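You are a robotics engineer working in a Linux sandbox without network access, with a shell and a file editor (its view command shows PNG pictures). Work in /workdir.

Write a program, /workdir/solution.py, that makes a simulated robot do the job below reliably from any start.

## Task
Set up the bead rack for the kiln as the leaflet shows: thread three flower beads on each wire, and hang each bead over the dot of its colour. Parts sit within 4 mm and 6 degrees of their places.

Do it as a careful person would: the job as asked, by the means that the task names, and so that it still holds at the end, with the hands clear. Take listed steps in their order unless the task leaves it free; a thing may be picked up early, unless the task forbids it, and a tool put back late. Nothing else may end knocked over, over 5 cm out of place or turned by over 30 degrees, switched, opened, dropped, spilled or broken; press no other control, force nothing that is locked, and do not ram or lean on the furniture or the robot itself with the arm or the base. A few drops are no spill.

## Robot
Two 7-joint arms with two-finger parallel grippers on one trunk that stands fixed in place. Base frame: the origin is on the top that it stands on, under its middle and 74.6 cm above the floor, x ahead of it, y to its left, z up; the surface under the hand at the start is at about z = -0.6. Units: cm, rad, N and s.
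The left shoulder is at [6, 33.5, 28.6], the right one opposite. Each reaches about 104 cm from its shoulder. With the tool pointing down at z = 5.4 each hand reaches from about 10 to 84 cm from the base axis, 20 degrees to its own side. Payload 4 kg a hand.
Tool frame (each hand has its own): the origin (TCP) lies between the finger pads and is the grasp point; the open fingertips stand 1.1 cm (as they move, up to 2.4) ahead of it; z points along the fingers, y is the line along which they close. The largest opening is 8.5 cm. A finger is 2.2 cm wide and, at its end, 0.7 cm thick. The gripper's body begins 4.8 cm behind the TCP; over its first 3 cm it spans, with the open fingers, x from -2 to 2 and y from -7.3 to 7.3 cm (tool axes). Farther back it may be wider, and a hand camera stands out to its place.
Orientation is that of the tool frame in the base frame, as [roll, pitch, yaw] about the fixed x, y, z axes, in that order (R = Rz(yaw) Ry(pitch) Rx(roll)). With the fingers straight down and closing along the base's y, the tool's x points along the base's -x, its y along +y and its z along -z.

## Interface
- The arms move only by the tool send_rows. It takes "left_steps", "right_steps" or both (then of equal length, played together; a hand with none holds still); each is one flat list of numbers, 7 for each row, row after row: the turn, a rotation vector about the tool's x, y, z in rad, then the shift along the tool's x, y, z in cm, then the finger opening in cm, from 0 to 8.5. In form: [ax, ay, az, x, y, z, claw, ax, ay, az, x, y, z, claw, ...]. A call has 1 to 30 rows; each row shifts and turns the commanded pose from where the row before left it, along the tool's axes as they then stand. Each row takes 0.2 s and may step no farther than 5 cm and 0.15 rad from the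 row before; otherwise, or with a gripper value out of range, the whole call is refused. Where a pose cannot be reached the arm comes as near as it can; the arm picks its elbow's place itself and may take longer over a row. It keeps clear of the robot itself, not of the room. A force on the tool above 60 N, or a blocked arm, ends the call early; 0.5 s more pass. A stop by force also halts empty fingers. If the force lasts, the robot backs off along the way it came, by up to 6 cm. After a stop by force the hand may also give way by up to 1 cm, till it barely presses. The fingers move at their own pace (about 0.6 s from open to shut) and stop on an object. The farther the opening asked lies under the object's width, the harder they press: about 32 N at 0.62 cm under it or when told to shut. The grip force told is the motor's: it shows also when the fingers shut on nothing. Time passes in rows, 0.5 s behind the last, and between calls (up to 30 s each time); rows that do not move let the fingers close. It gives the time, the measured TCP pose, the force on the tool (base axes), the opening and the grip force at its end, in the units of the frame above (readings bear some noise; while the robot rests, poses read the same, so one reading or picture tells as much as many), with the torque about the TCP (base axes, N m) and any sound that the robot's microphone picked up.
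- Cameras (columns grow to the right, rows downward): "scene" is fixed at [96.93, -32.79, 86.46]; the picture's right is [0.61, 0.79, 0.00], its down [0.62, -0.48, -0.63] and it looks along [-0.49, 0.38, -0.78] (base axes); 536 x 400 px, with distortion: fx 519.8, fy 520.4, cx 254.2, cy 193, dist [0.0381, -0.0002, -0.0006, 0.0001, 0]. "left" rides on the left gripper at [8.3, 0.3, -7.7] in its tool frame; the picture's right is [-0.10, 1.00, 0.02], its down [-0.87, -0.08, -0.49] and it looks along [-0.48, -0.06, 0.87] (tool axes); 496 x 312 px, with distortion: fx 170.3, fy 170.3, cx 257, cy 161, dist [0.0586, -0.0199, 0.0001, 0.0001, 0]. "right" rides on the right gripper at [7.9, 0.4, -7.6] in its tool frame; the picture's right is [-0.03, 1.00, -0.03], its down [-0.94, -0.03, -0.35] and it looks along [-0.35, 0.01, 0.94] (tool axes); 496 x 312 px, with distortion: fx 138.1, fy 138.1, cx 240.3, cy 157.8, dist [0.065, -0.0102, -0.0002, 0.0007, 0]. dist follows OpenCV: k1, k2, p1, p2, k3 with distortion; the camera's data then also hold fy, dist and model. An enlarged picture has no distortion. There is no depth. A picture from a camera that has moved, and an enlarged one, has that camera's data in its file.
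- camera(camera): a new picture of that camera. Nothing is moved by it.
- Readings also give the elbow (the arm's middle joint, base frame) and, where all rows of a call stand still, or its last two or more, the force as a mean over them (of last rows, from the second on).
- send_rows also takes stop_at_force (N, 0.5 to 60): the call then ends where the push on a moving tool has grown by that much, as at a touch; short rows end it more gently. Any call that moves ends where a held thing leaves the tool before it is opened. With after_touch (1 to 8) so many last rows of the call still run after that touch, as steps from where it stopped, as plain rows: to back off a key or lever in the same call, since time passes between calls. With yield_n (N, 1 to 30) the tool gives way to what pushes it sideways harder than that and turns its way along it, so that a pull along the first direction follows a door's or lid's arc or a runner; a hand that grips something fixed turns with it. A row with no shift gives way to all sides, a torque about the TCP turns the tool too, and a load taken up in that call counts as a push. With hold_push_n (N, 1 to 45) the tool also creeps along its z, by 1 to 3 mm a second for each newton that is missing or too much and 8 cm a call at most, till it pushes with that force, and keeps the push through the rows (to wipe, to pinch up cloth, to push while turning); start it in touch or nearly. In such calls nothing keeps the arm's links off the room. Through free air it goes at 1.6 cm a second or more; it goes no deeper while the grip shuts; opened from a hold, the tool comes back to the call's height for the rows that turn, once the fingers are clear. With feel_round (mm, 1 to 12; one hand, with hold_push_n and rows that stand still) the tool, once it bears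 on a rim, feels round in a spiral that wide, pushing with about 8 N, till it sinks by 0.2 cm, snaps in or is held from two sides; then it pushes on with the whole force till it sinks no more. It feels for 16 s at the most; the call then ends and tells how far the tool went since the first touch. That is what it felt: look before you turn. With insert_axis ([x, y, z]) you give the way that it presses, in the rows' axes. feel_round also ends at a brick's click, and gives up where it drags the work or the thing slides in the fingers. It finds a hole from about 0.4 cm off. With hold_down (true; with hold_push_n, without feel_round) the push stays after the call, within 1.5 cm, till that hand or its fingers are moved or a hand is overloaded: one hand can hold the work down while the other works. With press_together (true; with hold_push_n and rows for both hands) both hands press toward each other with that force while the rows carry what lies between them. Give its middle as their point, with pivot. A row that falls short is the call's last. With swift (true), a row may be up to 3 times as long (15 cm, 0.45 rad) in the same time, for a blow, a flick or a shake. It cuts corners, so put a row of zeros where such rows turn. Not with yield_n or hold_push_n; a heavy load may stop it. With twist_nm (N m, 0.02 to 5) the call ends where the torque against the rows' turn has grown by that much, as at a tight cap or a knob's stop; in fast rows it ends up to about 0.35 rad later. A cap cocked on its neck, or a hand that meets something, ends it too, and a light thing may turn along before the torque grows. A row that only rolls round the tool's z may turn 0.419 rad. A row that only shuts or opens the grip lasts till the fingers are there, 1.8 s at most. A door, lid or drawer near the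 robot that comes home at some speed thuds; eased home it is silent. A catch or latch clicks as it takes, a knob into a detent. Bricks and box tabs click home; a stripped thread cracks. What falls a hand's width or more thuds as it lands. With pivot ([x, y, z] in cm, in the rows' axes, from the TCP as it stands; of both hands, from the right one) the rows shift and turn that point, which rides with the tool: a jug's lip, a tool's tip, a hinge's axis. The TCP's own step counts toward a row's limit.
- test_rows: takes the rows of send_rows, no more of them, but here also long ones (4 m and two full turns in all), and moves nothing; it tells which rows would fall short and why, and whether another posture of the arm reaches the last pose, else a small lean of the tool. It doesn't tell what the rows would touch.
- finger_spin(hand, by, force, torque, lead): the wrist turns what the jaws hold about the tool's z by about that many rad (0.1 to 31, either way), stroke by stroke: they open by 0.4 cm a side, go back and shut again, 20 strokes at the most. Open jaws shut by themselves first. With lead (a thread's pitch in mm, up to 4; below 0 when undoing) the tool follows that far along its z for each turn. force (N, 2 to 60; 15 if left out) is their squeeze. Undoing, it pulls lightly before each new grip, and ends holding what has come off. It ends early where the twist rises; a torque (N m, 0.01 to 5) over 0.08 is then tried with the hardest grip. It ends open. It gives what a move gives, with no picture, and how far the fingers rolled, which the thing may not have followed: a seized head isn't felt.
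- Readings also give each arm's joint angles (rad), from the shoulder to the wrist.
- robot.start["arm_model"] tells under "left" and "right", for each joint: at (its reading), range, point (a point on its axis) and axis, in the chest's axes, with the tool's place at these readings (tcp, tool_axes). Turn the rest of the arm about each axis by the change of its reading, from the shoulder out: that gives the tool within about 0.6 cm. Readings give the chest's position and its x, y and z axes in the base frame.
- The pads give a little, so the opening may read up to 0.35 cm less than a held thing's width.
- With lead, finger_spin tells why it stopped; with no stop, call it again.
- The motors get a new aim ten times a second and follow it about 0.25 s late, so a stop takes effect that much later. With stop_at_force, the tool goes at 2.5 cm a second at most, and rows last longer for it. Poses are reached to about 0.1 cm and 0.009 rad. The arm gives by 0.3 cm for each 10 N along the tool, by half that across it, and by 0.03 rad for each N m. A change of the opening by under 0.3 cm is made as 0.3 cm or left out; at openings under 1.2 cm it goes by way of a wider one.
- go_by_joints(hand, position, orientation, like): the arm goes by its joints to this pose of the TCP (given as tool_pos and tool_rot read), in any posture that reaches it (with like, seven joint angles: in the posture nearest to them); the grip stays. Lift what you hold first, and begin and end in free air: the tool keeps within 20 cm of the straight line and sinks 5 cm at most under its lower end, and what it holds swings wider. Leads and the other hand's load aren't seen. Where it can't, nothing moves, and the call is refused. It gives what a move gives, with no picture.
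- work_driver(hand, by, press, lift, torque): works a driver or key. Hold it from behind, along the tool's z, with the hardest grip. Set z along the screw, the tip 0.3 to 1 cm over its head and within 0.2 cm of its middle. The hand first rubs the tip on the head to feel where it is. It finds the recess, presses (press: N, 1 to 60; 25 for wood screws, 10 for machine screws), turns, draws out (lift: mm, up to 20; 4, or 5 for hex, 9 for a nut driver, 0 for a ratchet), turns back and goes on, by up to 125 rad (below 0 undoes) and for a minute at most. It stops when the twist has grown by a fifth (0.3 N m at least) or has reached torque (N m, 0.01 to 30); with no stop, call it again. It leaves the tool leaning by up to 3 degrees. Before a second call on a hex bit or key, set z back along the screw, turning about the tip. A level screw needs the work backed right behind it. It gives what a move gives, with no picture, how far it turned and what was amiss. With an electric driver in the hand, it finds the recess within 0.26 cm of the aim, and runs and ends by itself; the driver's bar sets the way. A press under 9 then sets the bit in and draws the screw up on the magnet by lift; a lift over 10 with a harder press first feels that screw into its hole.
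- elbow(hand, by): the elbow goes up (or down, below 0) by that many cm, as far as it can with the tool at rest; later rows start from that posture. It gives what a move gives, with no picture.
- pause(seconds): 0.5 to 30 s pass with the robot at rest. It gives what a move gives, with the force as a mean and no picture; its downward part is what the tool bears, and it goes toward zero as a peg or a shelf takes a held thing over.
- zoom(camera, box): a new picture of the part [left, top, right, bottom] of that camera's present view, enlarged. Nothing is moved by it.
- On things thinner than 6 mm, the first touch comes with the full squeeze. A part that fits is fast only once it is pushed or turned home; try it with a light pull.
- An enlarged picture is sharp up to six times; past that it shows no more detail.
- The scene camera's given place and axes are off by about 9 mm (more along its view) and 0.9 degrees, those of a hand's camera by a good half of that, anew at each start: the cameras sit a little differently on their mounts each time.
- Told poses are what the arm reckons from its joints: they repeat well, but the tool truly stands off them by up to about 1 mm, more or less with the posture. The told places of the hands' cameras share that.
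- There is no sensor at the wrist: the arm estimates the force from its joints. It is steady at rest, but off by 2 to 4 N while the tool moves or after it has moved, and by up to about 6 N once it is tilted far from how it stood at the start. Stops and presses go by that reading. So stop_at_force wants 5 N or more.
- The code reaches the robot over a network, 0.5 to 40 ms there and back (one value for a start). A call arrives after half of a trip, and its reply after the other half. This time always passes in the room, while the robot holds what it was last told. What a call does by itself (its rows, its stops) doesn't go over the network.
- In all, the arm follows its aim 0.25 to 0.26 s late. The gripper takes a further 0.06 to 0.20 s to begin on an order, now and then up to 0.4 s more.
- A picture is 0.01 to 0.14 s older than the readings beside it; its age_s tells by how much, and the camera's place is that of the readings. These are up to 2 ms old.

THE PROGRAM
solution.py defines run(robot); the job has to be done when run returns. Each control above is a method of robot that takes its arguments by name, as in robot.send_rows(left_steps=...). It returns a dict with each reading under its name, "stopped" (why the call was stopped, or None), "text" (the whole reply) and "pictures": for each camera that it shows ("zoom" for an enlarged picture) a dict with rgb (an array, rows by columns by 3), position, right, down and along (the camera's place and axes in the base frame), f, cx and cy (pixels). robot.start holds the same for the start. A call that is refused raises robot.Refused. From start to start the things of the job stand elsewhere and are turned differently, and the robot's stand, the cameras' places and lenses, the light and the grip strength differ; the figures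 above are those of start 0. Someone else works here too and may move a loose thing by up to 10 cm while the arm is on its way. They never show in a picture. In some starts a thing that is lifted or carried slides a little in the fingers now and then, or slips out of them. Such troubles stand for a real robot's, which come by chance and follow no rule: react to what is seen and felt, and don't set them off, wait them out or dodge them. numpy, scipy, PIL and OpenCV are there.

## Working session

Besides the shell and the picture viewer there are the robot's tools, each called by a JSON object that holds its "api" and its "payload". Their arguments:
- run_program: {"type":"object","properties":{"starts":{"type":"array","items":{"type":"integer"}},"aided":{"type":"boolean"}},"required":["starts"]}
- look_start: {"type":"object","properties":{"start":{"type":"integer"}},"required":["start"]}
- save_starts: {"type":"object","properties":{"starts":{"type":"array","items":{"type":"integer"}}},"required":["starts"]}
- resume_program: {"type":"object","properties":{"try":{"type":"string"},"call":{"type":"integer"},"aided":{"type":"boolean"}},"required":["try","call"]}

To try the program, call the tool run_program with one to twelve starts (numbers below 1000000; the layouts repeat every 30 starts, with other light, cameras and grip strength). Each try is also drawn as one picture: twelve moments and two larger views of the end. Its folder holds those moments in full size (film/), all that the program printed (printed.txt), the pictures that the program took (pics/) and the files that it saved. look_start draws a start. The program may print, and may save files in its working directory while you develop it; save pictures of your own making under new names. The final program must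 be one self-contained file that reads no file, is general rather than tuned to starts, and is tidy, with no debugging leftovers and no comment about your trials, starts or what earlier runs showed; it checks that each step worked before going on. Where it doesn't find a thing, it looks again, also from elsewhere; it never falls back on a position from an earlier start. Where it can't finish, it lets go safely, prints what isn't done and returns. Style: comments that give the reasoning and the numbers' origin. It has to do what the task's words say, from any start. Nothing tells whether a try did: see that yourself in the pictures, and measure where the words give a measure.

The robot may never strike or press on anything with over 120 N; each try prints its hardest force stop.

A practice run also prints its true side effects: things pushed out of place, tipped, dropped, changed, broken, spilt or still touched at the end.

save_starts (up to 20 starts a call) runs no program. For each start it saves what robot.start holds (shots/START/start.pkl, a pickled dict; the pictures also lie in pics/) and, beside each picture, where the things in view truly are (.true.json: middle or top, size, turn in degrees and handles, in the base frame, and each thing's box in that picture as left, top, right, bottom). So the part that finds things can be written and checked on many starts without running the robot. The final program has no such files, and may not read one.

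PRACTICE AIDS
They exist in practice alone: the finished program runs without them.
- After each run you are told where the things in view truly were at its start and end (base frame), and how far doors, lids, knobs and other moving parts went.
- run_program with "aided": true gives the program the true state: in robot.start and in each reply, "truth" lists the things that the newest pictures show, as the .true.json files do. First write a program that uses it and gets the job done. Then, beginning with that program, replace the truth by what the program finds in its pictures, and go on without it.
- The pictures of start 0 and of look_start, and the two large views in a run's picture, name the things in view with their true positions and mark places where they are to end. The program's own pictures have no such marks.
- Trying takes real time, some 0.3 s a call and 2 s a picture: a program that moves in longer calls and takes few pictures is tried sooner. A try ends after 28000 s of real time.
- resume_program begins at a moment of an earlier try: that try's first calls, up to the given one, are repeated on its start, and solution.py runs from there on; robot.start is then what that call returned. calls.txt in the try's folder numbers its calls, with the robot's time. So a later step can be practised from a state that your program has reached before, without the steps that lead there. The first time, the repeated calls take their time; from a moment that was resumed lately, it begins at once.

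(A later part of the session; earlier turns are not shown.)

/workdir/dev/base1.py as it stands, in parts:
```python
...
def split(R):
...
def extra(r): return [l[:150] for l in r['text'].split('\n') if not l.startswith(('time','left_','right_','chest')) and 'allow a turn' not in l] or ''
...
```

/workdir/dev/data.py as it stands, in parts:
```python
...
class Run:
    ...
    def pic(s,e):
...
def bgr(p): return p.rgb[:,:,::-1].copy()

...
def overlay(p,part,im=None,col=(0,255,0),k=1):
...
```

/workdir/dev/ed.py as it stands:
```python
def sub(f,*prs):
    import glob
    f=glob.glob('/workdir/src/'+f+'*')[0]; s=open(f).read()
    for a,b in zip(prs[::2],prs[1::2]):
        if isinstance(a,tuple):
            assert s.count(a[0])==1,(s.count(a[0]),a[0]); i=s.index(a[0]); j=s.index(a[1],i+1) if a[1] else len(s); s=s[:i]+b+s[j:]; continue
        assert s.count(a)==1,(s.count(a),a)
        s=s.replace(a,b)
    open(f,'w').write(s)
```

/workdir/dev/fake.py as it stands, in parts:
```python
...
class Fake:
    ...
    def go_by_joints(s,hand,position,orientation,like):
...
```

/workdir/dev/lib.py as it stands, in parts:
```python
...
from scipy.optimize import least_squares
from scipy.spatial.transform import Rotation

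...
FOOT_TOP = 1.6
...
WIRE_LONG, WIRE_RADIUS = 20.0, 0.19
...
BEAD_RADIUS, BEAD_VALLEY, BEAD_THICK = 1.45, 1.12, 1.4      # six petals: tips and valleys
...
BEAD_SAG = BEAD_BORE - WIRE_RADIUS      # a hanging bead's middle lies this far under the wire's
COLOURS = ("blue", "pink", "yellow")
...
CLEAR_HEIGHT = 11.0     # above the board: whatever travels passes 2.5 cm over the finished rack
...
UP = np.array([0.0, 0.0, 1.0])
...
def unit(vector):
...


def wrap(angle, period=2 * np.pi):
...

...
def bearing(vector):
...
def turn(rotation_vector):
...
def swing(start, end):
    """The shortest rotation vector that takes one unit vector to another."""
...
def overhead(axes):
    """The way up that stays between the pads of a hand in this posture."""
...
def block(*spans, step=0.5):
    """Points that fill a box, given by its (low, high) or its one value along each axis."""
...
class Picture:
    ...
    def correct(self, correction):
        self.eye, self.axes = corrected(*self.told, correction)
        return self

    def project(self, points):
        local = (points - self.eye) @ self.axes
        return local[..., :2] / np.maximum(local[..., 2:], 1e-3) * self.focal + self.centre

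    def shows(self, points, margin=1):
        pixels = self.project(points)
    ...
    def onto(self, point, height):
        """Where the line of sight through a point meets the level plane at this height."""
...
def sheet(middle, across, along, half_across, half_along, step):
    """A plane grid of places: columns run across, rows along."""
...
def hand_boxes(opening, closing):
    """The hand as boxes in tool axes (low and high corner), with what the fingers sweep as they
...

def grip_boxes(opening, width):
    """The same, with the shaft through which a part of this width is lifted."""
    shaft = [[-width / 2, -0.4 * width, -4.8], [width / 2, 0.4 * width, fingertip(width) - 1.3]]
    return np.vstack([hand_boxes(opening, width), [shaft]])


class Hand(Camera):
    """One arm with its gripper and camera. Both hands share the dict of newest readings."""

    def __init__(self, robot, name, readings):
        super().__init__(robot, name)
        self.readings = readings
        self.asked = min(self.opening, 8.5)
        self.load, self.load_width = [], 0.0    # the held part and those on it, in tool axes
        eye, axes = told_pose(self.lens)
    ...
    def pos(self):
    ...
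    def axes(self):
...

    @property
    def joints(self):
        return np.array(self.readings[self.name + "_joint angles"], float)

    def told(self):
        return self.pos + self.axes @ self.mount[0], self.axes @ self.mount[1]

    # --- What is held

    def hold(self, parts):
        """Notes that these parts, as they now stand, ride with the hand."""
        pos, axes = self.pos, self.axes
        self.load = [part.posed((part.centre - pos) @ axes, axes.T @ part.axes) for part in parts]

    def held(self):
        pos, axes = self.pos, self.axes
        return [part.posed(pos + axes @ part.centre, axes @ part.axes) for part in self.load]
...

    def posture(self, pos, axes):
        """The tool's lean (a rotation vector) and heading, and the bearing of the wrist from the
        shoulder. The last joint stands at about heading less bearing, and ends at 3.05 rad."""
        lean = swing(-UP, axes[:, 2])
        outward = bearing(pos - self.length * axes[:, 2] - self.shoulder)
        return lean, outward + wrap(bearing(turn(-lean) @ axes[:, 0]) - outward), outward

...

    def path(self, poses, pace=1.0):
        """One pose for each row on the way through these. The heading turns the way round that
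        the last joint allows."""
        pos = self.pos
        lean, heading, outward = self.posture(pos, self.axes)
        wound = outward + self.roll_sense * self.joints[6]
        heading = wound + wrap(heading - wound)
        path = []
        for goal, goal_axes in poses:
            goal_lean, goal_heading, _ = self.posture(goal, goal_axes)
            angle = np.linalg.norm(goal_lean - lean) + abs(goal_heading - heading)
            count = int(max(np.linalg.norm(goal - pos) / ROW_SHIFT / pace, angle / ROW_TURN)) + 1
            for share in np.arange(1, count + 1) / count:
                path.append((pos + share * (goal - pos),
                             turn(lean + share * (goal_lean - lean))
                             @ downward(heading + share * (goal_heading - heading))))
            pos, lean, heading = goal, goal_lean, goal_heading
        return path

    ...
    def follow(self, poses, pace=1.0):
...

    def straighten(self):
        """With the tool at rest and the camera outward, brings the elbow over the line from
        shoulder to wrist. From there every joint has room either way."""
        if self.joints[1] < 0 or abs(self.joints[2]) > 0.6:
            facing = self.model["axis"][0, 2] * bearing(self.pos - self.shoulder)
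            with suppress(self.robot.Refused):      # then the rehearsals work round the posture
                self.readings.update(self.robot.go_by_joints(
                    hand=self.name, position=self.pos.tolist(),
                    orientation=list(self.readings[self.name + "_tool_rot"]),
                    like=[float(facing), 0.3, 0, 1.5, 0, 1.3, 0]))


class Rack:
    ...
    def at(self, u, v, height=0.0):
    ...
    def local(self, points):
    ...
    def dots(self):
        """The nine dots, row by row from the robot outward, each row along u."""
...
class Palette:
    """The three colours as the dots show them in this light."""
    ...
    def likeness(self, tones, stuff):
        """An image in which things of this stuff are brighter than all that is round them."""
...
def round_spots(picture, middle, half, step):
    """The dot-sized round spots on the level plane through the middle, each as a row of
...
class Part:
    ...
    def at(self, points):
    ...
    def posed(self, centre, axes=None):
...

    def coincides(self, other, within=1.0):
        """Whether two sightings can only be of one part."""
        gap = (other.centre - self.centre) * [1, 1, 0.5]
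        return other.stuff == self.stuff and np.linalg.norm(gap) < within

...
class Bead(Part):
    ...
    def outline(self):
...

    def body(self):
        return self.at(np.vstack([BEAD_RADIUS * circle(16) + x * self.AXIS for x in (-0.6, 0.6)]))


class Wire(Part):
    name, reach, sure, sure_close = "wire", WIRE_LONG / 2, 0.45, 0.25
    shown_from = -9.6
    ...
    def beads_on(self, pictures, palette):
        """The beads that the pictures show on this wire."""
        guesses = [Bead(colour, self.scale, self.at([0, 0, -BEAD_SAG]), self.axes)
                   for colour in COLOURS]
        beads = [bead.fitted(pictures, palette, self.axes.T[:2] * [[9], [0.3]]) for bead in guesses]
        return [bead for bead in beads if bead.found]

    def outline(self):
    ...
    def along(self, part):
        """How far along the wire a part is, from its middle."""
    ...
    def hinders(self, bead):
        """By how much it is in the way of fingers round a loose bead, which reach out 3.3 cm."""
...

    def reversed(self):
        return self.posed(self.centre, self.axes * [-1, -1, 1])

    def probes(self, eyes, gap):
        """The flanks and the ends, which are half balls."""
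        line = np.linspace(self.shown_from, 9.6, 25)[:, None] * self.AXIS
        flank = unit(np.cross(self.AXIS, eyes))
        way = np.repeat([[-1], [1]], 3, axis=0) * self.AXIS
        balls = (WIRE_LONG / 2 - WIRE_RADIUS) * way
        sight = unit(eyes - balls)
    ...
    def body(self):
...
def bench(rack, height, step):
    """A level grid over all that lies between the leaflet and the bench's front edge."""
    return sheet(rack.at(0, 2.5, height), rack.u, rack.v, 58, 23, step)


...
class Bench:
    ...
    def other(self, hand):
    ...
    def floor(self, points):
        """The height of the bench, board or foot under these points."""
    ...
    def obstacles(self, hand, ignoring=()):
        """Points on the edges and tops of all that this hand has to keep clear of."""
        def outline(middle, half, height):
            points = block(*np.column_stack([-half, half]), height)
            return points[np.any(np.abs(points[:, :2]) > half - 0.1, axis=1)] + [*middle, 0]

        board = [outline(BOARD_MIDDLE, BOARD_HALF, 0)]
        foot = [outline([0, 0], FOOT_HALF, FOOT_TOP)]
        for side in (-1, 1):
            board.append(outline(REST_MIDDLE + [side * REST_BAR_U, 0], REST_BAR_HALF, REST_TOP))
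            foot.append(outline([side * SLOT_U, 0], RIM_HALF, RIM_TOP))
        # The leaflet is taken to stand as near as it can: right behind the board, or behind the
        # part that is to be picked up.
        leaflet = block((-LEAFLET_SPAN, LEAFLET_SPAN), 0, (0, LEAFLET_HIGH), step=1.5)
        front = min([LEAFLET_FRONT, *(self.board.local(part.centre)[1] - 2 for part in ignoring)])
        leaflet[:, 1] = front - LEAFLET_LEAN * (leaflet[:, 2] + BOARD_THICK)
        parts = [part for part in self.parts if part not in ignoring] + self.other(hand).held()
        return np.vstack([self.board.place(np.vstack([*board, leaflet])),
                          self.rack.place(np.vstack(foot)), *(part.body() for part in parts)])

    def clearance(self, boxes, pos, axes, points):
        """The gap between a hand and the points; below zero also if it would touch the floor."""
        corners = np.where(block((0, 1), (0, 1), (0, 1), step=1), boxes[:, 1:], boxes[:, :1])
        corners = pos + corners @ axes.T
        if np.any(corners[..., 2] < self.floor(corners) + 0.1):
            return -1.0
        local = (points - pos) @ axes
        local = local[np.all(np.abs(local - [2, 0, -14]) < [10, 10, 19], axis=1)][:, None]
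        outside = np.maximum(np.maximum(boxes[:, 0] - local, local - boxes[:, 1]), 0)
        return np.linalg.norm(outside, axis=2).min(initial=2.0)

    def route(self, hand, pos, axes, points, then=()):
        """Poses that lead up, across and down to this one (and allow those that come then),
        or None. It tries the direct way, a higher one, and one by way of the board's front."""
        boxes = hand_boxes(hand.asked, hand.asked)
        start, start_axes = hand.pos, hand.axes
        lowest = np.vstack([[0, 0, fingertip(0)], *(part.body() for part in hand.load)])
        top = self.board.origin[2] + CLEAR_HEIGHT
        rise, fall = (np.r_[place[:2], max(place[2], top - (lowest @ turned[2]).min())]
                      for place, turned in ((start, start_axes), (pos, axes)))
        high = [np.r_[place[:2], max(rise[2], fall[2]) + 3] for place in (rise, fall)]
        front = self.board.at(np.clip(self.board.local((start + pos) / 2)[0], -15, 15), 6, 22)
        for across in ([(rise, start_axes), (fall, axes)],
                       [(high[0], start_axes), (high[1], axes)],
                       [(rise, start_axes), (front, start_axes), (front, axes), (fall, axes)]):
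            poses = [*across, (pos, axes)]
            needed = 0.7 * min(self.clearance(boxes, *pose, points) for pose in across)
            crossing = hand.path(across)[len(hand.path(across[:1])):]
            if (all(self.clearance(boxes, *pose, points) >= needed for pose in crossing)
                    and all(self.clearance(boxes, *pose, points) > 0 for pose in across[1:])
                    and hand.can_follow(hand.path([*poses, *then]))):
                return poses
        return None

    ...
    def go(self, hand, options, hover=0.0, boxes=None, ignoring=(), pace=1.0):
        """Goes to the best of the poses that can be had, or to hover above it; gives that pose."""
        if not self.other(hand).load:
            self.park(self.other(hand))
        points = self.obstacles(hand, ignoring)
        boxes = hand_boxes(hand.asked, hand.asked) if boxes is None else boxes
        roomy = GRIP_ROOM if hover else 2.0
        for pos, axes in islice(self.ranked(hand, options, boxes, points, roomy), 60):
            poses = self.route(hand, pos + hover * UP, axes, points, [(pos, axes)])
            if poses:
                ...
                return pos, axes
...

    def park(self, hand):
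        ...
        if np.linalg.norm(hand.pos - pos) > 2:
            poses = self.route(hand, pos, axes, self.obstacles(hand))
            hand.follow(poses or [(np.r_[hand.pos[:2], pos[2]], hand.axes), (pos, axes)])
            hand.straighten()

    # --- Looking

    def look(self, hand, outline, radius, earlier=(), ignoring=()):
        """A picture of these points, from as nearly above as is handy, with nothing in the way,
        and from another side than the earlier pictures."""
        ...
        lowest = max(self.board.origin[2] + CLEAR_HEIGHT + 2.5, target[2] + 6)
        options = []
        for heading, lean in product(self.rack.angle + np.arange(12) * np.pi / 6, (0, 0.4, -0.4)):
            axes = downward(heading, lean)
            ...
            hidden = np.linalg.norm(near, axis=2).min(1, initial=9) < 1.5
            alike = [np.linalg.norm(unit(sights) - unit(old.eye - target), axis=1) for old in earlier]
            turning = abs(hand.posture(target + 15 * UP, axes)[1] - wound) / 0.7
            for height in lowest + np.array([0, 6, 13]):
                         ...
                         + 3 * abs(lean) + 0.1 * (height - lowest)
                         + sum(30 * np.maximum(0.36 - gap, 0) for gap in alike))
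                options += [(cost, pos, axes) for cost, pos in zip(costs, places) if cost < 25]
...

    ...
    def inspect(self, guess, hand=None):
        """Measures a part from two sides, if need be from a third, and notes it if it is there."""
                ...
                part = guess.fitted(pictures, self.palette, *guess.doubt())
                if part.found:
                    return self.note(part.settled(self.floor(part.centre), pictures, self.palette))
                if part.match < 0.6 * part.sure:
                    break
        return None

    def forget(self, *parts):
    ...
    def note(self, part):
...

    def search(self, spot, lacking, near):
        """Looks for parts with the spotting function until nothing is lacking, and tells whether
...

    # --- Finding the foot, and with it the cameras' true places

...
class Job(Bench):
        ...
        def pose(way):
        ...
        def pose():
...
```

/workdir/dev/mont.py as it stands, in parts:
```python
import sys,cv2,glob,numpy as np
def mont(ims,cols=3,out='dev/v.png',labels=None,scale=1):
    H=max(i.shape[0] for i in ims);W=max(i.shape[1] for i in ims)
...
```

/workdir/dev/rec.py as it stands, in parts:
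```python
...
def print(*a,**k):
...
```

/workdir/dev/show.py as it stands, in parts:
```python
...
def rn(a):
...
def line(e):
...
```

View /workdir/runs/017_start10/film.png

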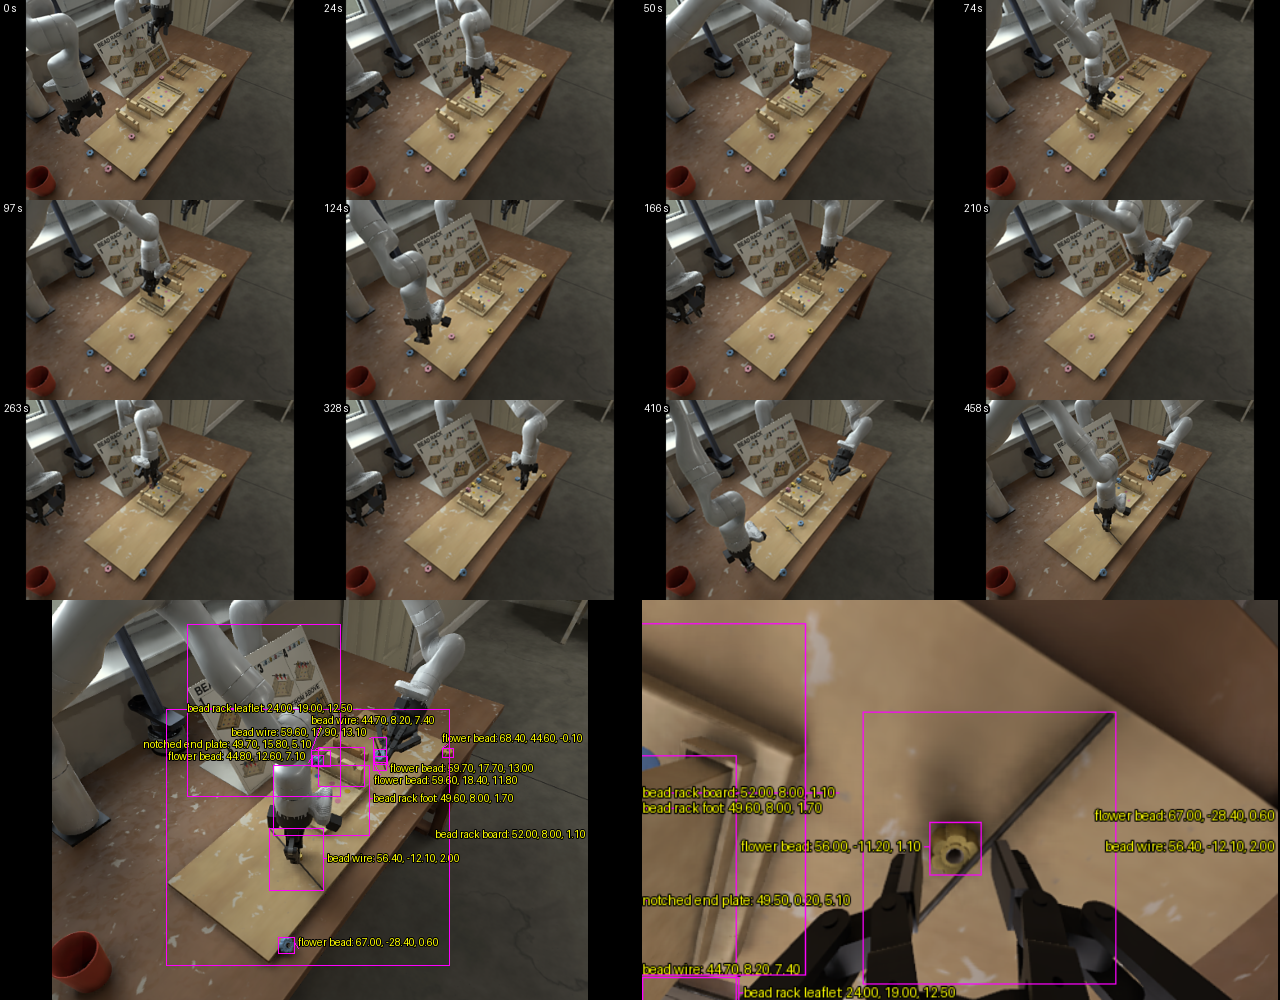

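```bash
cd /workdir/dev && cat > moves.py <<'EOF'
# moves.py START [from to] : when did things move, by the truth
import sys
from show import *
r=rn(sys.argv[1]); a=int(sys.argv[2]) if len(sys.argv)>2 else 0; b=int(sys.argv[3]) if len(sys.argv)>3 else 10**6
known=[]
for e in r.log:
    out=[]
    for t in e.get('truth',[]):
        if 'centre' not in t or not any(k in t['name'] for k in('wire','flower','plate','foot')): continue
        c=np.array(t['centre'])
        if not any(n==t['name'] and np.linalg.norm(c-k)<0.35 for n,k in known):
            known.append((t['name'],c)); out.append('%s%s y%d t%d'%(t['name'].split()[-1],c,t['yaw'],t.get('tilt',0)))
    if out and a<=e['i']<=b: print(line(e)[:70],'|',' '.join(out))
EOF
python3 moves.py 10 296 432 | cut -c1-220; python3 show.py 10 316 372 | grep -v "fit Bead.*m0\.[0-4]" | cut -c1-170
```

```text
302 311.9 l space_row>slide>feel n3 [44.62  3.65  9.19] o2.69 F[ 0.  2 | bead[44.6  3.7  7.3] y-1 t90
310 324.1 l make_handy>take>go>follow n22 [63.97 24.92  6.43] o3.67 F[ | bead[61.8 27.5  1.1] y156 t0
311 324.1 l make_handy>take>look | bead[61.2 28.2  1.1] y155 t0
312 325.8 r recover>grip n1 [ 43.91 -39.98  31.01] o4.87 F[-2.  1. -1. | bead[57.9 32.1  1.1] y154 t0
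339 354.1 l make_handy>lay_bead>go>follow n15 [58.97 -5.64  4.59] o2.7 | bead[59.  -5.7  2.7] y124 t0
340 355.7 l make_handy>lay_bead>feel n5 [59.05 -5.54  3.14] o2.77 F[-1 | bead[59.1 -5.6  1.2] y124 t0
358 376.0 l make_handy>lay_bead>go>follow n19 [ 56.27 -11.41   5.11] o | wire[ 56.6 -12.4   3.7] y-14 t15 bead[ 56.2 -11.4   2.8] y53 t1
359 377.8 l make_handy>lay_bead>feel n6 [ 56.17 -11.29   3.48] o2.77 F | wire[ 56.5 -12.2   2. ] y-14 t16 bead[ 56.1 -11.3   1.1] y53 t1
376 399.8 l offer_wire>go>follow n26 [56.25 23.4  16.98] o0.36 F[ 0.   | wire[58.4 20.5 17.3] y-36 t37
378 402.1 l offer_wire>go>follow n3 [57.74 22.44 17.32] o0.36 F[-0.  1 | wire[59.1 19.2 18.4] y-53 t47
017_start10 rack (array([49.55,  8.04,  0.42]), np.float64(1.561), np.float64(0.966))
316 329.0 r find>search>sweeps>look
317 329.0 r find>search>sweeps>look
318 329.0 r find>search>sweeps>look
319 329.0 r find>search>sweeps>look
321 332.7 l find>search>inspect>look>go>follow n7 [44.69 21.7  13.94] o4.68 F[0. 1. 0.]
322 332.7 l find>search>inspect>look>look
324 334.9 l find>search>inspect>look>go>follow n4 [48.91 14.58 14.03] o4.68 F[0. 1. 0.]
325 334.9 l find>search>inspect>look>look
327 338.0 l find>search>inspect>look>go>follow n8 [62.23 34.86 13.96] o4.68 F[ 0.  1. -1.]
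328 338.0 l find>search>inspect>look>look
330 340.2 l find>search>inspect>look>go>follow n4 [66.39 27.84 13.92] o4.68 F[ 0.  1. -0.]
331 340.2 l find>search>inspect>look>look
      fit Bead blue [57.45 32.47  0.81] -> [57.83 32.29  1.03] ax [-0.01 -0.06  1.  ] m0.93 [328, 331]
      fit Bead blue [57.83 32.29  1.1 ] -> [57.82 32.26  1.1 ] ax [0. 0. 1.] m0.92 [328, 331]
333 346.9 l make_handy>take>go>follow n22 [57.86 32.2   6.39] o3.61 F[-1.  2. -0.]
334 346.9 l make_handy>take>look
      fit Bead blue [57.82 32.26  1.1 ] -> [57.8  32.16  1.1 ] ax [0. 0. 1.] m0.87 [334]
335 347.7 l make_handy>take>settle>follow n1 [57.79 32.19  5.44] o3.61 F[-0.  0.  1.]
336 349.2 l make_handy>take>feel n5 [57.71 32.16  2.95] o3.61 F[1. 2. 0.]
337 350.4 l make_handy>take>grip n1 [57.75 32.13  2.99] o2.77 F[-0.  2.  0.]
339 354.1 l make_handy>lay_bead>go>follow n15 [58.97 -5.64  4.59] o2.77 F[ 0.  3. -2.]
340 355.7 l make_handy>lay_bead>feel n5 [59.05 -5.54  3.14] o2.77 F[-1.  0. -0.]
341 356.6 l make_handy>lay_bead>release>grip n1 [59.05 -5.54  3.14] o3.95 F[-1.  0.  0.]
342 357.4 l make_handy>lay_bead>release>move_by>follow n1 [59.1  -5.56  6.74] o3.95 F[0. 2. 1.]
344 359.0 l make_handy>lay_bead>inspect>look>go>follow n5 [54.41 -2.6  13.92] o3.95 F[ 1.  1. -0.]
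345 359.0 l make_handy>lay_bead>inspect>look>look
347 360.5 l make_handy>lay_bead>inspect>look>go>follow n4 [50.41 -9.66 13.8 ] o3.95 F[ 1.  2. -1.]
348 360.5 l make_handy>lay_bead>inspect>look>look
      fit Bead blue [59.09 -5.58  1.25] -> [59.03 -5.49  1.09] ax [ 0.02 -0.1   0.99] m0.94 [345, 348]
      fit Bead blue [59.03 -5.49  1.1 ] -> [59.04 -5.55  1.1 ] ax [0. 0. 1.] m0.93 [345, 348]
350 364.1 l make_handy>take>go>follow n9 [44.81 16.98 13.78] o3.67 F[-0.  0. -1.]
351 366.0 l make_handy>take>go>follow
352 367.9 l make_handy>take>go>follow n7 [41.24 33.62  6.89] o3.64 F[-0.  1. -1.]
353 367.9 l make_handy>take>look
      fit Bead yellow [41.32 33.61  1.1 ] -> [41.42 33.58  1.1 ] ax [0. 0. 1.] m0.76 [353]
354 368.7 l make_handy>take>settle>follow n1 [41.48 33.58  6.  ] o3.64 F[0. 2. 0.]
355 370.4 l make_handy>take>feel n6 [41.49 33.6   3.37] o3.64 F[-0.  1. -0.]
356 371.6 l make_handy>take>grip n1 [41.48 33.59  3.38] o2.77 F[ 1.  2. -0.]
358 376.0 l make_handy>lay_bead>go>follow n19 [ 56.27 -11.41   5.11] o2.77 F[ 1.  2. -1.]
359 377.8 l make_handy>lay_bead>feel n6 [ 56.17 -11.29   3.48] o2.77 F[0. 1. 0.]
360 378.7 l make_handy>lay_bead>release>grip n1 [ 56.17 -11.29   3.49] o3.95 F[0. 1. 0.]
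361 379.4 l make_handy>lay_bead>release>move_by>follow n1 [ 56.15 -11.26   6.97] o3.95 F[ 2.  1. -2.]
363 381.0 l make_handy>lay_bead>inspect>look>go>follow n5 [51.55 -8.35 14.04] o3.95 F[2. 2. 0.]
364 381.0 l make_handy>lay_bead>inspect>look>look
366 382.6 l make_handy>lay_bead>inspect>look>go>follow n4 [ 47.4  -15.38  13.84] o3.95 F[ 1.  1. -1.]
367 382.6 l make_handy>lay_bead>inspect>look>look
      fit Bead yellow [ 56.15 -11.28   1.2 ] -> [ 56.09 -11.23   1.21] ax [0.02 0.01 1.  ] m0.89 [364, 367]
      fit Bead yellow [ 56.09 -11.23   1.1 ] -> [ 56.09 -11.2    1.1 ] ax [0. 0. 1.] m0.88 [364, 367]
369 387.6 l take_wire>take>go>follow n18 [45.74 31.03  7.37] o1.48 F[0. 2. 0.]
370 387.6 l take_wire>take>look
      fit Wire steel [45.92 34.17  2.11] -> [45.99 34.15  2.11] ax [-0.01 -1.   -0.  ] m0.90 [370]
371 388.4 l take_wire>take>settle>follow n1 [46.09 30.94  6.33] o1.48 F[-1.  2. -0.]
372 390.0 l take_wire>take>settle>follow n1 [45.88 30.97  6.29] o1.48 F[ 1.  1. -1.]
```

```bash
cd /workdir && rm -rf /tmp/src_v2 && cp -r src /tmp/src_v2 && ls runs/017_start4 && cat > /tmp/e1.py <<'EOF'
import sys; sys.path.insert(0,'/workdir/dev')
from ed import sub
sub('10','from scipy.spatial.transform','from scipy.spatial import KDTree\nfrom scipy.spatial.transform')
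sub('15',('def grip_boxes','class Hand'),'',
'''    # --- What is held
''','''    def body(self):
        boxes = hand_boxes(self.opening, self.opening)
        return self.pos + np.vstack([block(*box.T, step=1.5) for box in boxes]) @ self.axes.T

    # --- What is held
''',
'''        pos, axes = self.pos, self.axes
        self.load = [part.posed((part.centre - pos) @ axes, axes.T @ part.axes) for part in parts]
''','''        self.load = [part.seen_from(self.pos, self.axes) for part in parts]
''',
('    def posture(','    def path('),'''    def span(self, pos, axes):
        """The line from shoulder to wrist, which can be 24.3 to 73.5 cm long."""
        return pos - self.length * axes[:, 2] - self.shoulder

    def posture(self, pos, axes):
        """The tool's lean (a rotation vector) and heading, and the bearing of the wrist from the
        shoulder. The last joint stands at about heading less bearing, and ends at 3.05 rad."""
        lean, outward = swing(-UP, axes[:, 2]), bearing(self.span(pos, axes))
        return lean, outward + wrap(bearing(turn(-lean) @ axes[:, 0]) - outward), outward

    def reaches(self, pos, axes):
        """A quick first test, with a margin."""
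        _, heading, outward = self.posture(pos, axes)
        return 26 < np.linalg.norm(self.span(pos, axes)) < 72 and abs(heading - outward) < 2.7

''',
('    def straighten',None),'''    def straighten(self, pos, axes):
        """Goes by the joints to a pose with the camera outward, and the elbow over the line from
        shoulder to wrist. From there every joint has room either way."""
        facing = self.model["axis"][0, 2] * bearing(pos - self.shoulder)
        with suppress(self.robot.Refused):      # then the rehearsals work round the posture
            self.readings.update(self.robot.go_by_joints(
                hand=self.name, position=pos.tolist(),
                orientation=Rotation.from_matrix(axes).as_euler("xyz").tolist(),
                like=[float(facing), 0.3, 0, 1.5, 0, 1.3, 0]))
''')
sub('30','''    def coincides(self, other, within=1.0):
        """Whether''','''    def reversed(self):
        return self.posed(self.centre, self.axes * [-1, -1, 1])

    def seen_from(self, pos, axes):
        """The part in the axes of a hand with this pose."""
        return self.posed((self.centre - pos) @ axes, axes.T @ self.axes)

    def coincides(self, other, within=1.0):
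        """Whether''',
'''    def reversed(self):
        return self.posed(self.centre, self.axes * [-1, -1, 1])

    def probes''','''    def covers(self, bead):
        """Whether lifting the bead would lift the wire too."""
        over = self.centre + self.along(bead) * self.axis
        return self.hinders(bead) > 3.3 - BEAD_RADIUS - 2 * WIRE_RADIUS and over[2] > bead.centre[2]

    def probes''',
'return sheet(rack.at(0, 2.5, height), rack.u, rack.v, 58, 23, step)','return sheet(rack.at(0, 1, height), rack.u, rack.v, 61, 25, step)')
sub('40',
'''        parts = [part for part in self.parts if part not in ignoring] + self.other(hand).held()
''','''        parts, other = [part for part in self.parts if part not in ignoring], self.other(hand)
        if other.load:      # else it is parked
            parts += [other, *(part for part in other.held() if not any(map(part.coincides, ignoring)))]
''',
'self.floor(corners) + 0.1)','self.floor(corners) + 0.05)',
('''        top = self.board.origin[2] + CLEAR_HEIGHT
''','        high = ['),'''
        def above(place, turned):
            """At travelling height, and drawn in a little where the arm is at full stretch."""
            height = self.board.origin[2] + CLEAR_HEIGHT - (lowest @ turned[2]).min()
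            place = np.r_[place[:2], max(place[2], height)]
            span = hand.span(place, turned)
            return place - unit(span * [1, 1, 0]) * max(np.linalg.norm(span) - 71.5, 0)

        rise, fall = above(start, start_axes), above(pos, axes)
''',
'pos + hover * UP, axes, points','pos + hover * overhead(axes), axes, points',
('''            poses = self.route(hand, pos, axes, self.obstacles(hand))''','    # --- Looking'),
'''            poses = self.route(hand, pos, axes, self.obstacles(hand))
            hand.follow(poses or [(np.r_[hand.pos[:2], pos[2]], hand.axes)])
            if not poses or hand.joints[1] < 0 or abs(hand.joints[2]) > 0.6:
                hand.straighten(pos, axes)
            if np.linalg.norm(hand.pos - pos) > 2:
                hand.follow([(pos, axes)])

''',
'''        options = []
        for heading, lean in product(self.rack.angle + np.arange(12)''','''        # A second view that is shifted along a long thing tells nothing of its height.
        spread = np.cov(outline.T)
        telling = np.eye(3) - spread / (np.trace(spread) + 25)
        options = []
        for heading, lean in product(self.rack.angle + np.arange(12)''',
'''            alike = [np.linalg.norm(unit(sights) - unit(old.eye - target), axis=1) for old in earlier]
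''','''            alike = [np.linalg.norm((unit(sights) - unit(old.eye - target)) @ telling, axis=1)
                     for old in earlier]
''','0.36 - gap','0.32 - gap',
'''                if part.found:
                    return self.note(''','''                if part.found:
                    for bead in part.beads_on(pictures, self.palette):
                        self.note(bead)
                    return self.note(''',
'''                if part.match < 0.6 * part.sure:
                    break
''','''                if part.match < 0.6 * part.sure:
                    break
                guess = part
''',
('    def search(','    # --- Finding the foot'),'''    def search(self, spot, counts, near):
        """Looks for parts with the spotting function, until so many of each stuff are accounted
        for or the whole bench has been seen."""
        def lacking():
            return [stuff for stuff, count in counts.items()
                    if sum(part.stuff == stuff for part in self.parts + held) < count]

        held, tried, sweeps = self.left.held() + self.right.held(), [], self.sweeps(near)
        while lacking() and (pictures := next(sweeps, None)):
            for guess in spot(pictures, self.palette, self.board, self.rack):
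                # A guess is only sure of its line of sight.
                known = [part.posed(pictures[0].onto(part.centre, guess.centre[2]))
                         for part in self.parts + held]
                if (guess.stuff in lacking() and sum(old.coincides(guess) for old in tried) < 2
                        and not any(part.coincides(guess, 2.0) for part in known)):
                    tried.append(guess)
                    with suppress(NoWay):
                        self.inspect(guess)
                if not lacking():
                    break

''')
sub('30','''        return self

    def fitted''','''        return self

    def beads_on(self, pictures, palette):
        """The beads that the pictures show threaded on it."""
        return []

    def fitted''','''        """The beads that the pictures show on this wire."""
''','')
EOF
python3 /tmp/e1.py && python3 --version && cd dev && cat > t3.py <<'EOF'
from show import *
import lib
for nm in ('017_start4','017_start9','017_start10'):
    r=Run(nm); pal=Palette.__new__(Palette); pal.__dict__=r.extra['pal']; R=r.rack; out=[]; cf=[]; E=[]
    for e in r.z:
        st=e['stack']
        if 'check_foot' in st or 'measure_row' in st:
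            p=r.pic(e); top=R.at(0,0,FOOT_TOP); dots=R.dots()@[1,1j,0]; seen=round_spots(p,top,10,0.06)[:,:2]@[1,1j]
            d,s=np.nonzero(abs(dots[:,None]-seen)<1.5); cf.append('%s%d:%+.2f'%('m' if 'measure_row' in st else 'P' if 'lower_plate' in st else 'W',len(d),np.median((seen[s]-dots[d]).imag) if len(d) else 0))
        if 'measure_row' in st:
            F=[f for f in r.extra['fits'] if f['i']==e['i']]; w=Wire(*F[0]['b'][1:5])
            B=[Bead(c,w.scale,w.at([0,0,-BEAD_SAG]),w.axes).fitted([p],pal,w.axes.T[:2]*[[9],[.3]]) for c in COLOURS]
            T=np.array([t['centre'] for t in e['truth'] if 'flower' in t['name'] or 'wire' in t['name']]); isw=np.array(['wire' in t['name'] for t in e['truth'] if 'flower' in t['name'] or 'wire' in t['name']])
            er=lambda b,T:((b.centre-T[np.linalg.norm(T-b.centre,axis=1).argmin()])@R.u)
            E.append([er(w,T[isw])]+[er(b,T[~isw]) for b in sorted(B,key=w.along)]); out.append([F[0]['b'][5]]+[b.match for b in B])
    print(nm,' '.join(cf)); print(' min match',np.min(out,0),'err mean',np.mean(E,0),'max',np.abs(E).max(0))
EOF
python3 t3.py
```

```text
calls.txt
film
film.png
log.pkl
pics
printed.txt
solution.py
Python 3.13.15
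017_start4 P8:-0.01 P8:-0.01 W6:+0.01 m4:-0.01 m4:-0.01 m4:-0.03 m4:-0.01 m4:-0.01 W4:+0.01 m4:-0.02 m4:-0.04 m4:-0.02 m4:-0.06 m4:+0.01 m4:-0.00 W5:-0.02 m2:-0.07 m3:-0.04 m1:-0.02 m1:-0.02 m1:-0.02 m2:-0.02 m1:-0.03
 min match [0.61 0.66 0.76 0.57] err mean [ 0.    0.15  0.04 -0.01] max [0.07 0.33 0.09 0.14]
017_start9 P8:+0.03 P8:+0.04 W6:-0.02 m6:-0.03 m6:-0.06 m6:-0.05 m6:-0.05 m6:-0.01 W4:-0.02 m3:-0.06 m3:-0.04 m3:-0.06 m3:-0.02 m3:-0.05 m3:-0.03 W5:-0.04 m2:-0.06 m1:-0.04 m1:-0.03 m1:-0.02 m1:-0.05 m1:-0.05 m0:+0.00 m1:-0.02
 min match [0.73 0.57 0.68 0.72] err mean [-0.01  0.09 -0.   -0.02] max [0.07 0.26 0.13 0.09]
017_start10 P8:-0.01 P9:-0.06 W6:+0.03 m0:+0.00 m6:+0.03 m6:+0.03 m0:+0.00 m0:+0.00
 min match [0.71 0.53 0.69 0.91] err mean [ 0.03  0.11 -0.   -0.03] max [0.07 0.21 0.05 0.23]
```

```bash
cd /workdir/dev && cat > t3.py <<'EOF'
from show import *
ims=[];L=[]
for nm in ('017_start4','017_start9','017_start10'):
    r=Run(nm); pal=Palette.__new__(Palette); pal.__dict__=r.extra['pal']; R=r.rack; C=[]
    for e in r.z:
        if 'measure_row' in e['stack']:
            F=[f for f in r.extra['fits'] if f['i']==e['i']]
            T=[t for t in e['truth'] if 'flower' in t['name']]
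            for f in F[1:]:
                b=Bead(*f['b'][1:5]); t=min(T,key=lambda t:np.linalg.norm(t['centre']-b.centre)); C.append(((b.centre-t['centre'])@R.u,e,b,t))
    for er,e,b,t in sorted(C,key=lambda c:-abs(c[0]))[:1]:
        p=r.pic(e); k=4; im=overlay(p,b,None,k=k); q=(p.project(b.centre)*k).astype(int); print(nm,e['i'],er,t,R.local(p.eye),R.local(b.centre))
        ims.append(bgr(p)); L.append(nm)
        ims.append(cv2.getRectSubPix(im,(496,312),tuple(map(float,q)))); L.append('%.2f'%er)
        g=pal.likeness(p.tones,b.stuff); g=cv2.resize(cv2.normalize(g,None,0,255,cv2.NORM_MINMAX).astype(np.uint8),None,fx=k,fy=k); ims.append(cv2.getRectSubPix(cv2.cvtColor(g,8),(496,312),tuple(map(float,q)))); L.append('')
mont(ims,3,labels=L)
EOF
python3 t3.py
```

```text
017_start4 714 0.3253870458886824 {'name': 'flower bead', 'centre': [53.5, 3.8, 7.1], 'size': [2.8, 2.6, 1.3], 'yaw': 178.0, 'tilt': 90, 'foot_top_z': [5.2, 8.9]} [-0.75  3.79 22.44] [4.62 4.89 6.98]
017_start9 447 0.26278234622138313 {'name': 'flower bead', 'centre': [46.2, 8.6, 6.7], 'size': [2.7, 2.6, 1.3], 'yaw': 4.0, 'tilt': 90, 'foot_top_z': [5.4, 8.0]} [-2.33 -0.1  30.59] [4.54 0.02 6.98]
017_start10 308 -0.22944540671851008 {'name': 'flower bead', 'centre': [44.6, 3.8, 7.1], 'size': [2.8, 2.7, 1.4], 'yaw': -1.0, 'tilt': 90, 'foot_top_z': [5.5, 8.8]} [ 0.05 -6.46 21.95] [-4.68 -5.21  6.98]
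```

View /workdir/dev/v.png

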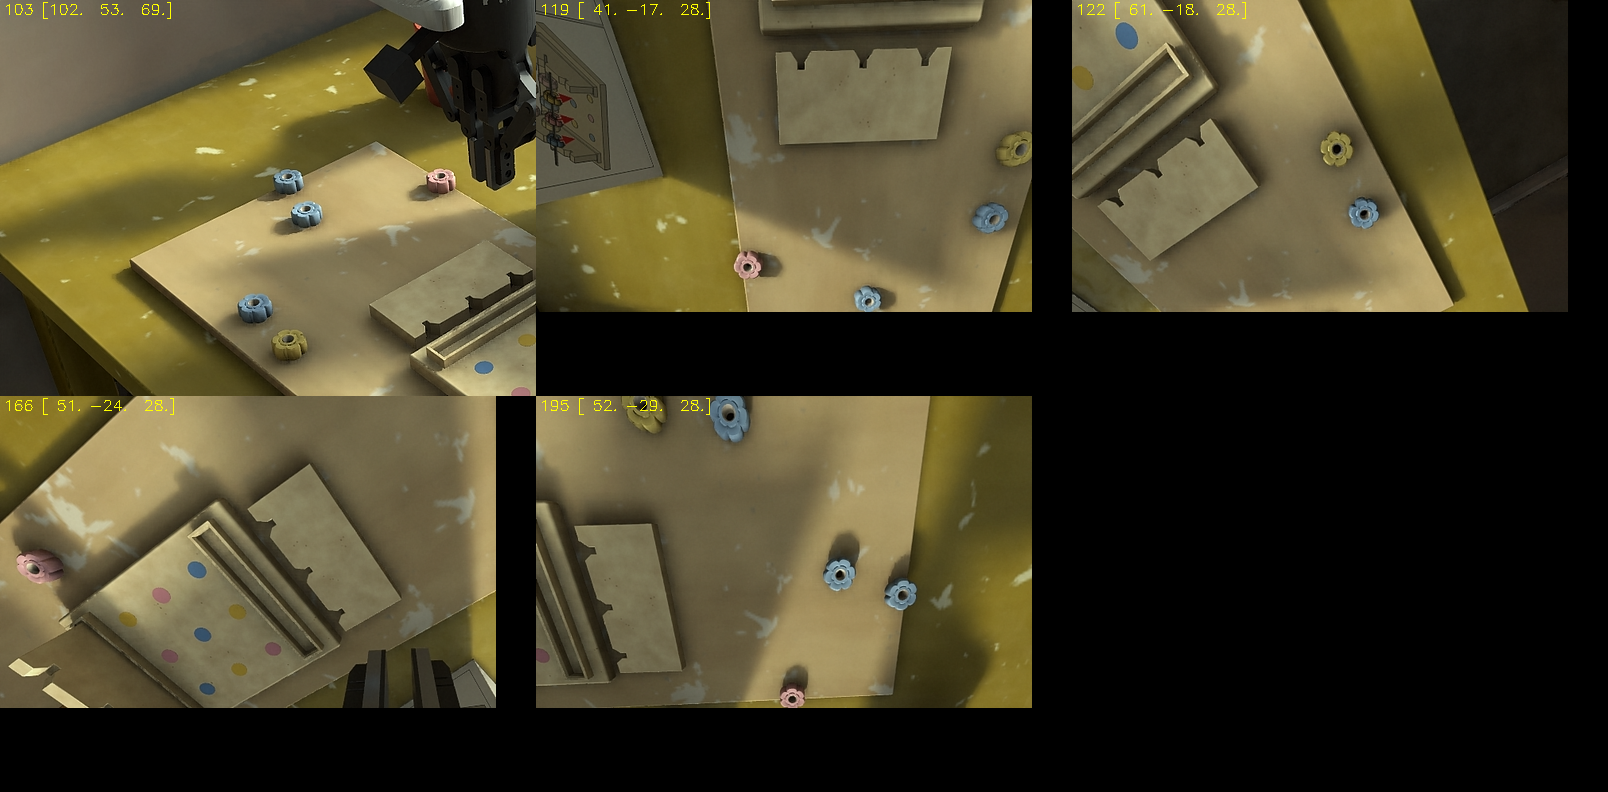

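```bash
cd /workdir && sed -i "s#'dev/v.png'#'/workdir/dev/v.png'#" dev/mont.py && grep -n v.png dev/mont.py && python3 dev/t3.py >/dev/null
```

```text
2:def mont(ims,cols=3,out='/workdir/dev/v.png',labels=None,scale=1):
```

View /workdir/dev/v.png

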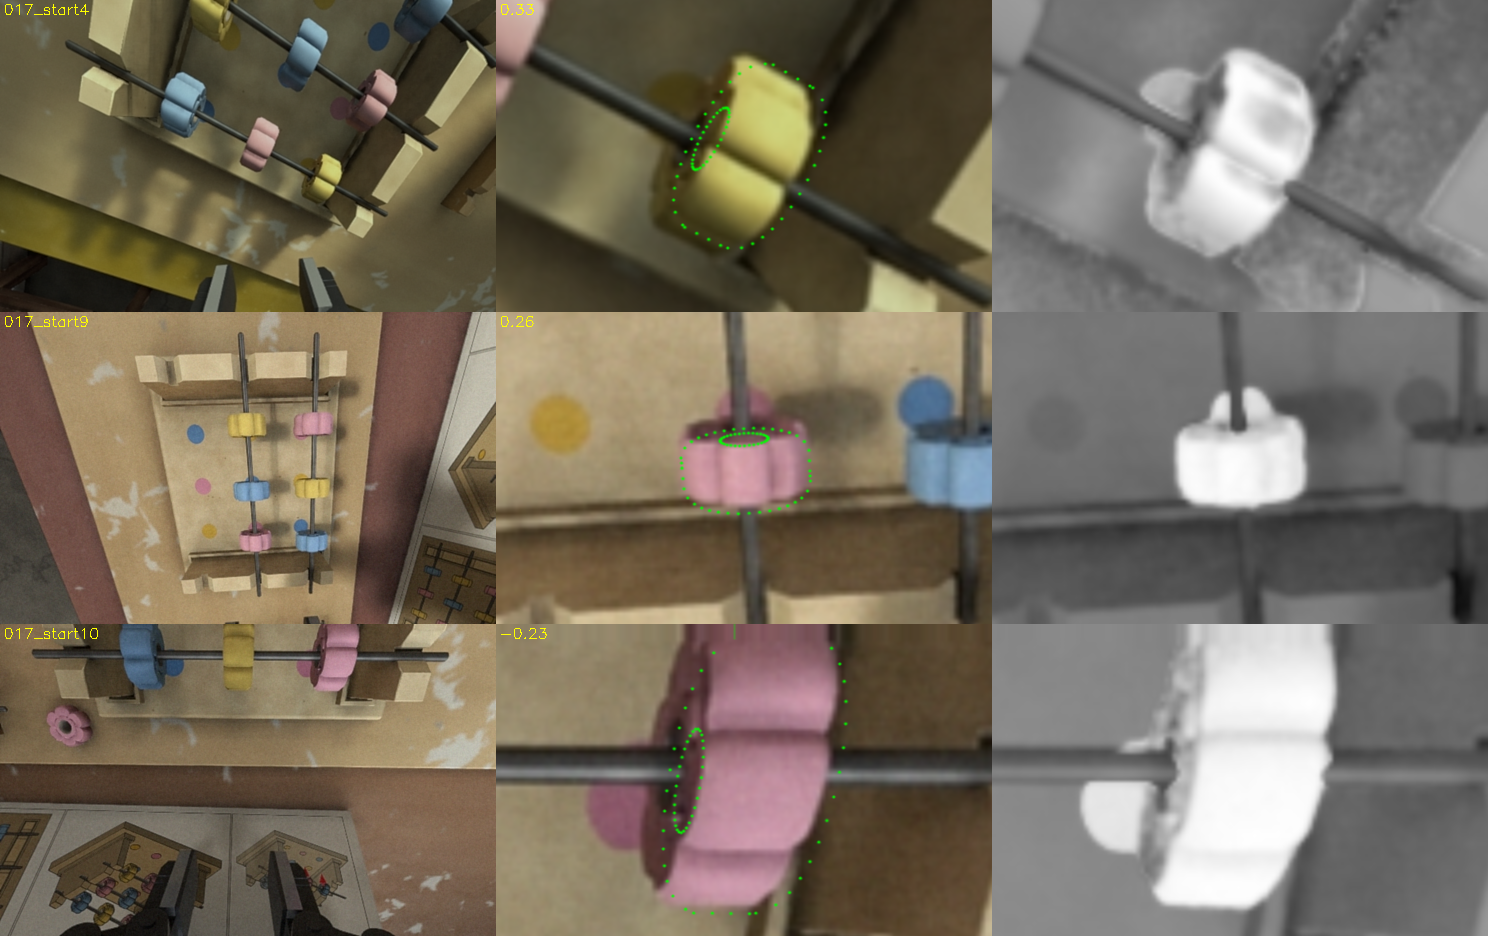

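```bash
cd /workdir && cat > dev/t3.py <<'EOF'
from show import *
class Band(Bead):
    def probes(self, eyes, gap):
        near = unit(eyes * [0, 1, 1]); flank = np.cross(self.AXIS, near)
        angles = np.tile(np.linspace(-0.9, 0.9, 10), 2)[:, None]
        face = np.repeat([[-1], [1]], 10, axis=0) * self.AXIS
        arcs = RR * (np.cos(angles) * near + np.sin(angles) * flank) + HH * face
        aside = flank * np.repeat([[-1], [1]], 4, axis=0)
        sides = 1.4 * aside + np.tile([-0.36, -0.12, 0.12, 0.36], 2)[:, None] * self.AXIS
        g2=max(gap,.15)
        return np.hstack([arcs - gap * face, sides - g2 * aside]), np.hstack([arcs + gap * face, sides + g2 * aside]), 1.0
D=[]
for nm in ('016_start0','017_start4','017_start9','017_start10'):
    r=Run(nm); pal=Palette.__new__(Palette); pal.__dict__=r.extra['pal']; R=r.rack
    D.append([(r.pic(e),Wire(*[f for f in r.extra['fits'] if f['i']==e['i']][0]['b'][1:5]),np.array([t['centre'] for t in e['truth'] if 'flower' in t['name']]),pal,R) for e in r.z if 'measure_row' in e['stack']])
for RR,HH in ((1.25,.66),(1.25,.7),(1.15,.66),(1.15,.7)):
  print(RR,HH)
  for d in D:
    E=[];M=[];Fm=[]
    for p,w,T,pal,R in d:
        B=[Band(c,w.scale,w.at([0,0,-BEAD_SAG]),w.axes).fitted([p],pal,w.axes.T[:2]*[[9],[.3]]) for c in COLOURS]
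        E.append([(b.centre-T[np.linalg.norm(T-b.centre,axis=1).argmin()])@R.u for b in sorted(B,key=w.along)]); M.append([b.match for b in B])
        if R.local(w.centre)[1]<2: Fm.append([Band(c,w.scale,w.at([0,0,-BEAD_SAG])+5*R.scale*R.v,w.axes).fitted([p],pal,w.axes.T[:2]*[[9],[.3]]).match for c in COLOURS])
    print('  min match',np.min(M,0),'false',np.max(Fm,0),'err mean',np.mean(E,0),'max',np.abs(E).max(0))
EOF
python3 dev/t3.py
```

```text
1.25 0.66
  min match [0.96 0.88 0.96] false [0.29 0.29 0.33] err mean [0.03 0.03 0.04] max [0.07 0.1  0.08]
  min match [0.88 0.9  0.74] false [0.99 0.98 0.85] err mean [0.04 0.03 0.01] max [0.09 0.08 0.07]
  min match [0.92 0.9  0.9 ] false [0.96 0.89 0.96] err mean [-0.02 -0.07  0.01] max [0.12 0.15 0.09]
  min match [0.88 0.86 0.94] false [0.2  0.33 0.32] err mean [0.04 0.02 0.05] max [0.1  0.06 0.11]
1.25 0.7
  min match [0.98 0.88 0.97] false [0.29 0.27 0.35] err mean [0.02 0.04 0.04] max [0.05 0.11 0.09]
  min match [0.95 0.91 0.77] false [0.99 0.99 0.93] err mean [0.06 0.03 0.03] max [0.12 0.09 0.09]
  min match [0.93 0.92 0.95] false [0.95 0.91 0.98] err mean [-0.02 -0.07  0.01] max [0.15 0.14 0.08]
  min match [0.94 0.91 0.94] false [0.21 0.3  0.3 ] err mean [0.03 0.02 0.05] max [0.13 0.06 0.11]
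1.15 0.66
  min match [0.96 0.89 0.96] false [0.29 0.29 0.33] err mean [ 0.04  0.02 -0.  ] max [0.09 0.08 0.03]
  min match [0.87 0.92 0.66] false [0.99 0.99 0.87] err mean [ 0.08  0.04 -0.02] max [0.13 0.1  0.12]
  min match [0.92 0.89 0.89] false [0.96 0.9  0.97] err mean [ 0.01 -0.06  0.01] max [0.09 0.15 0.08]
  min match [0.89 0.86 0.94] false [0.2  0.34 0.32] err mean [0.07 0.02 0.02] max [0.12 0.06 0.08]
1.15 0.7
  min match [0.98 0.88 0.97] false [0.27 0.27 0.39] err mean [0.04 0.03 0.01] max [0.08 0.1  0.04]
  min match [0.93 0.93 0.77] false [0.99 0.99 0.92] err mean [0.1  0.04 0.  ] max [0.16 0.09 0.07]
  min match [0.93 0.91 0.94] false [0.96 0.91 0.97] err mean [ 0.01 -0.06  0.01] max [0.12 0.12 0.07]
  min match [0.92 0.89 0.94] false [0.21 0.3  0.3 ] err mean [0.06 0.02 0.02] max [0.14 0.06 0.07]
```

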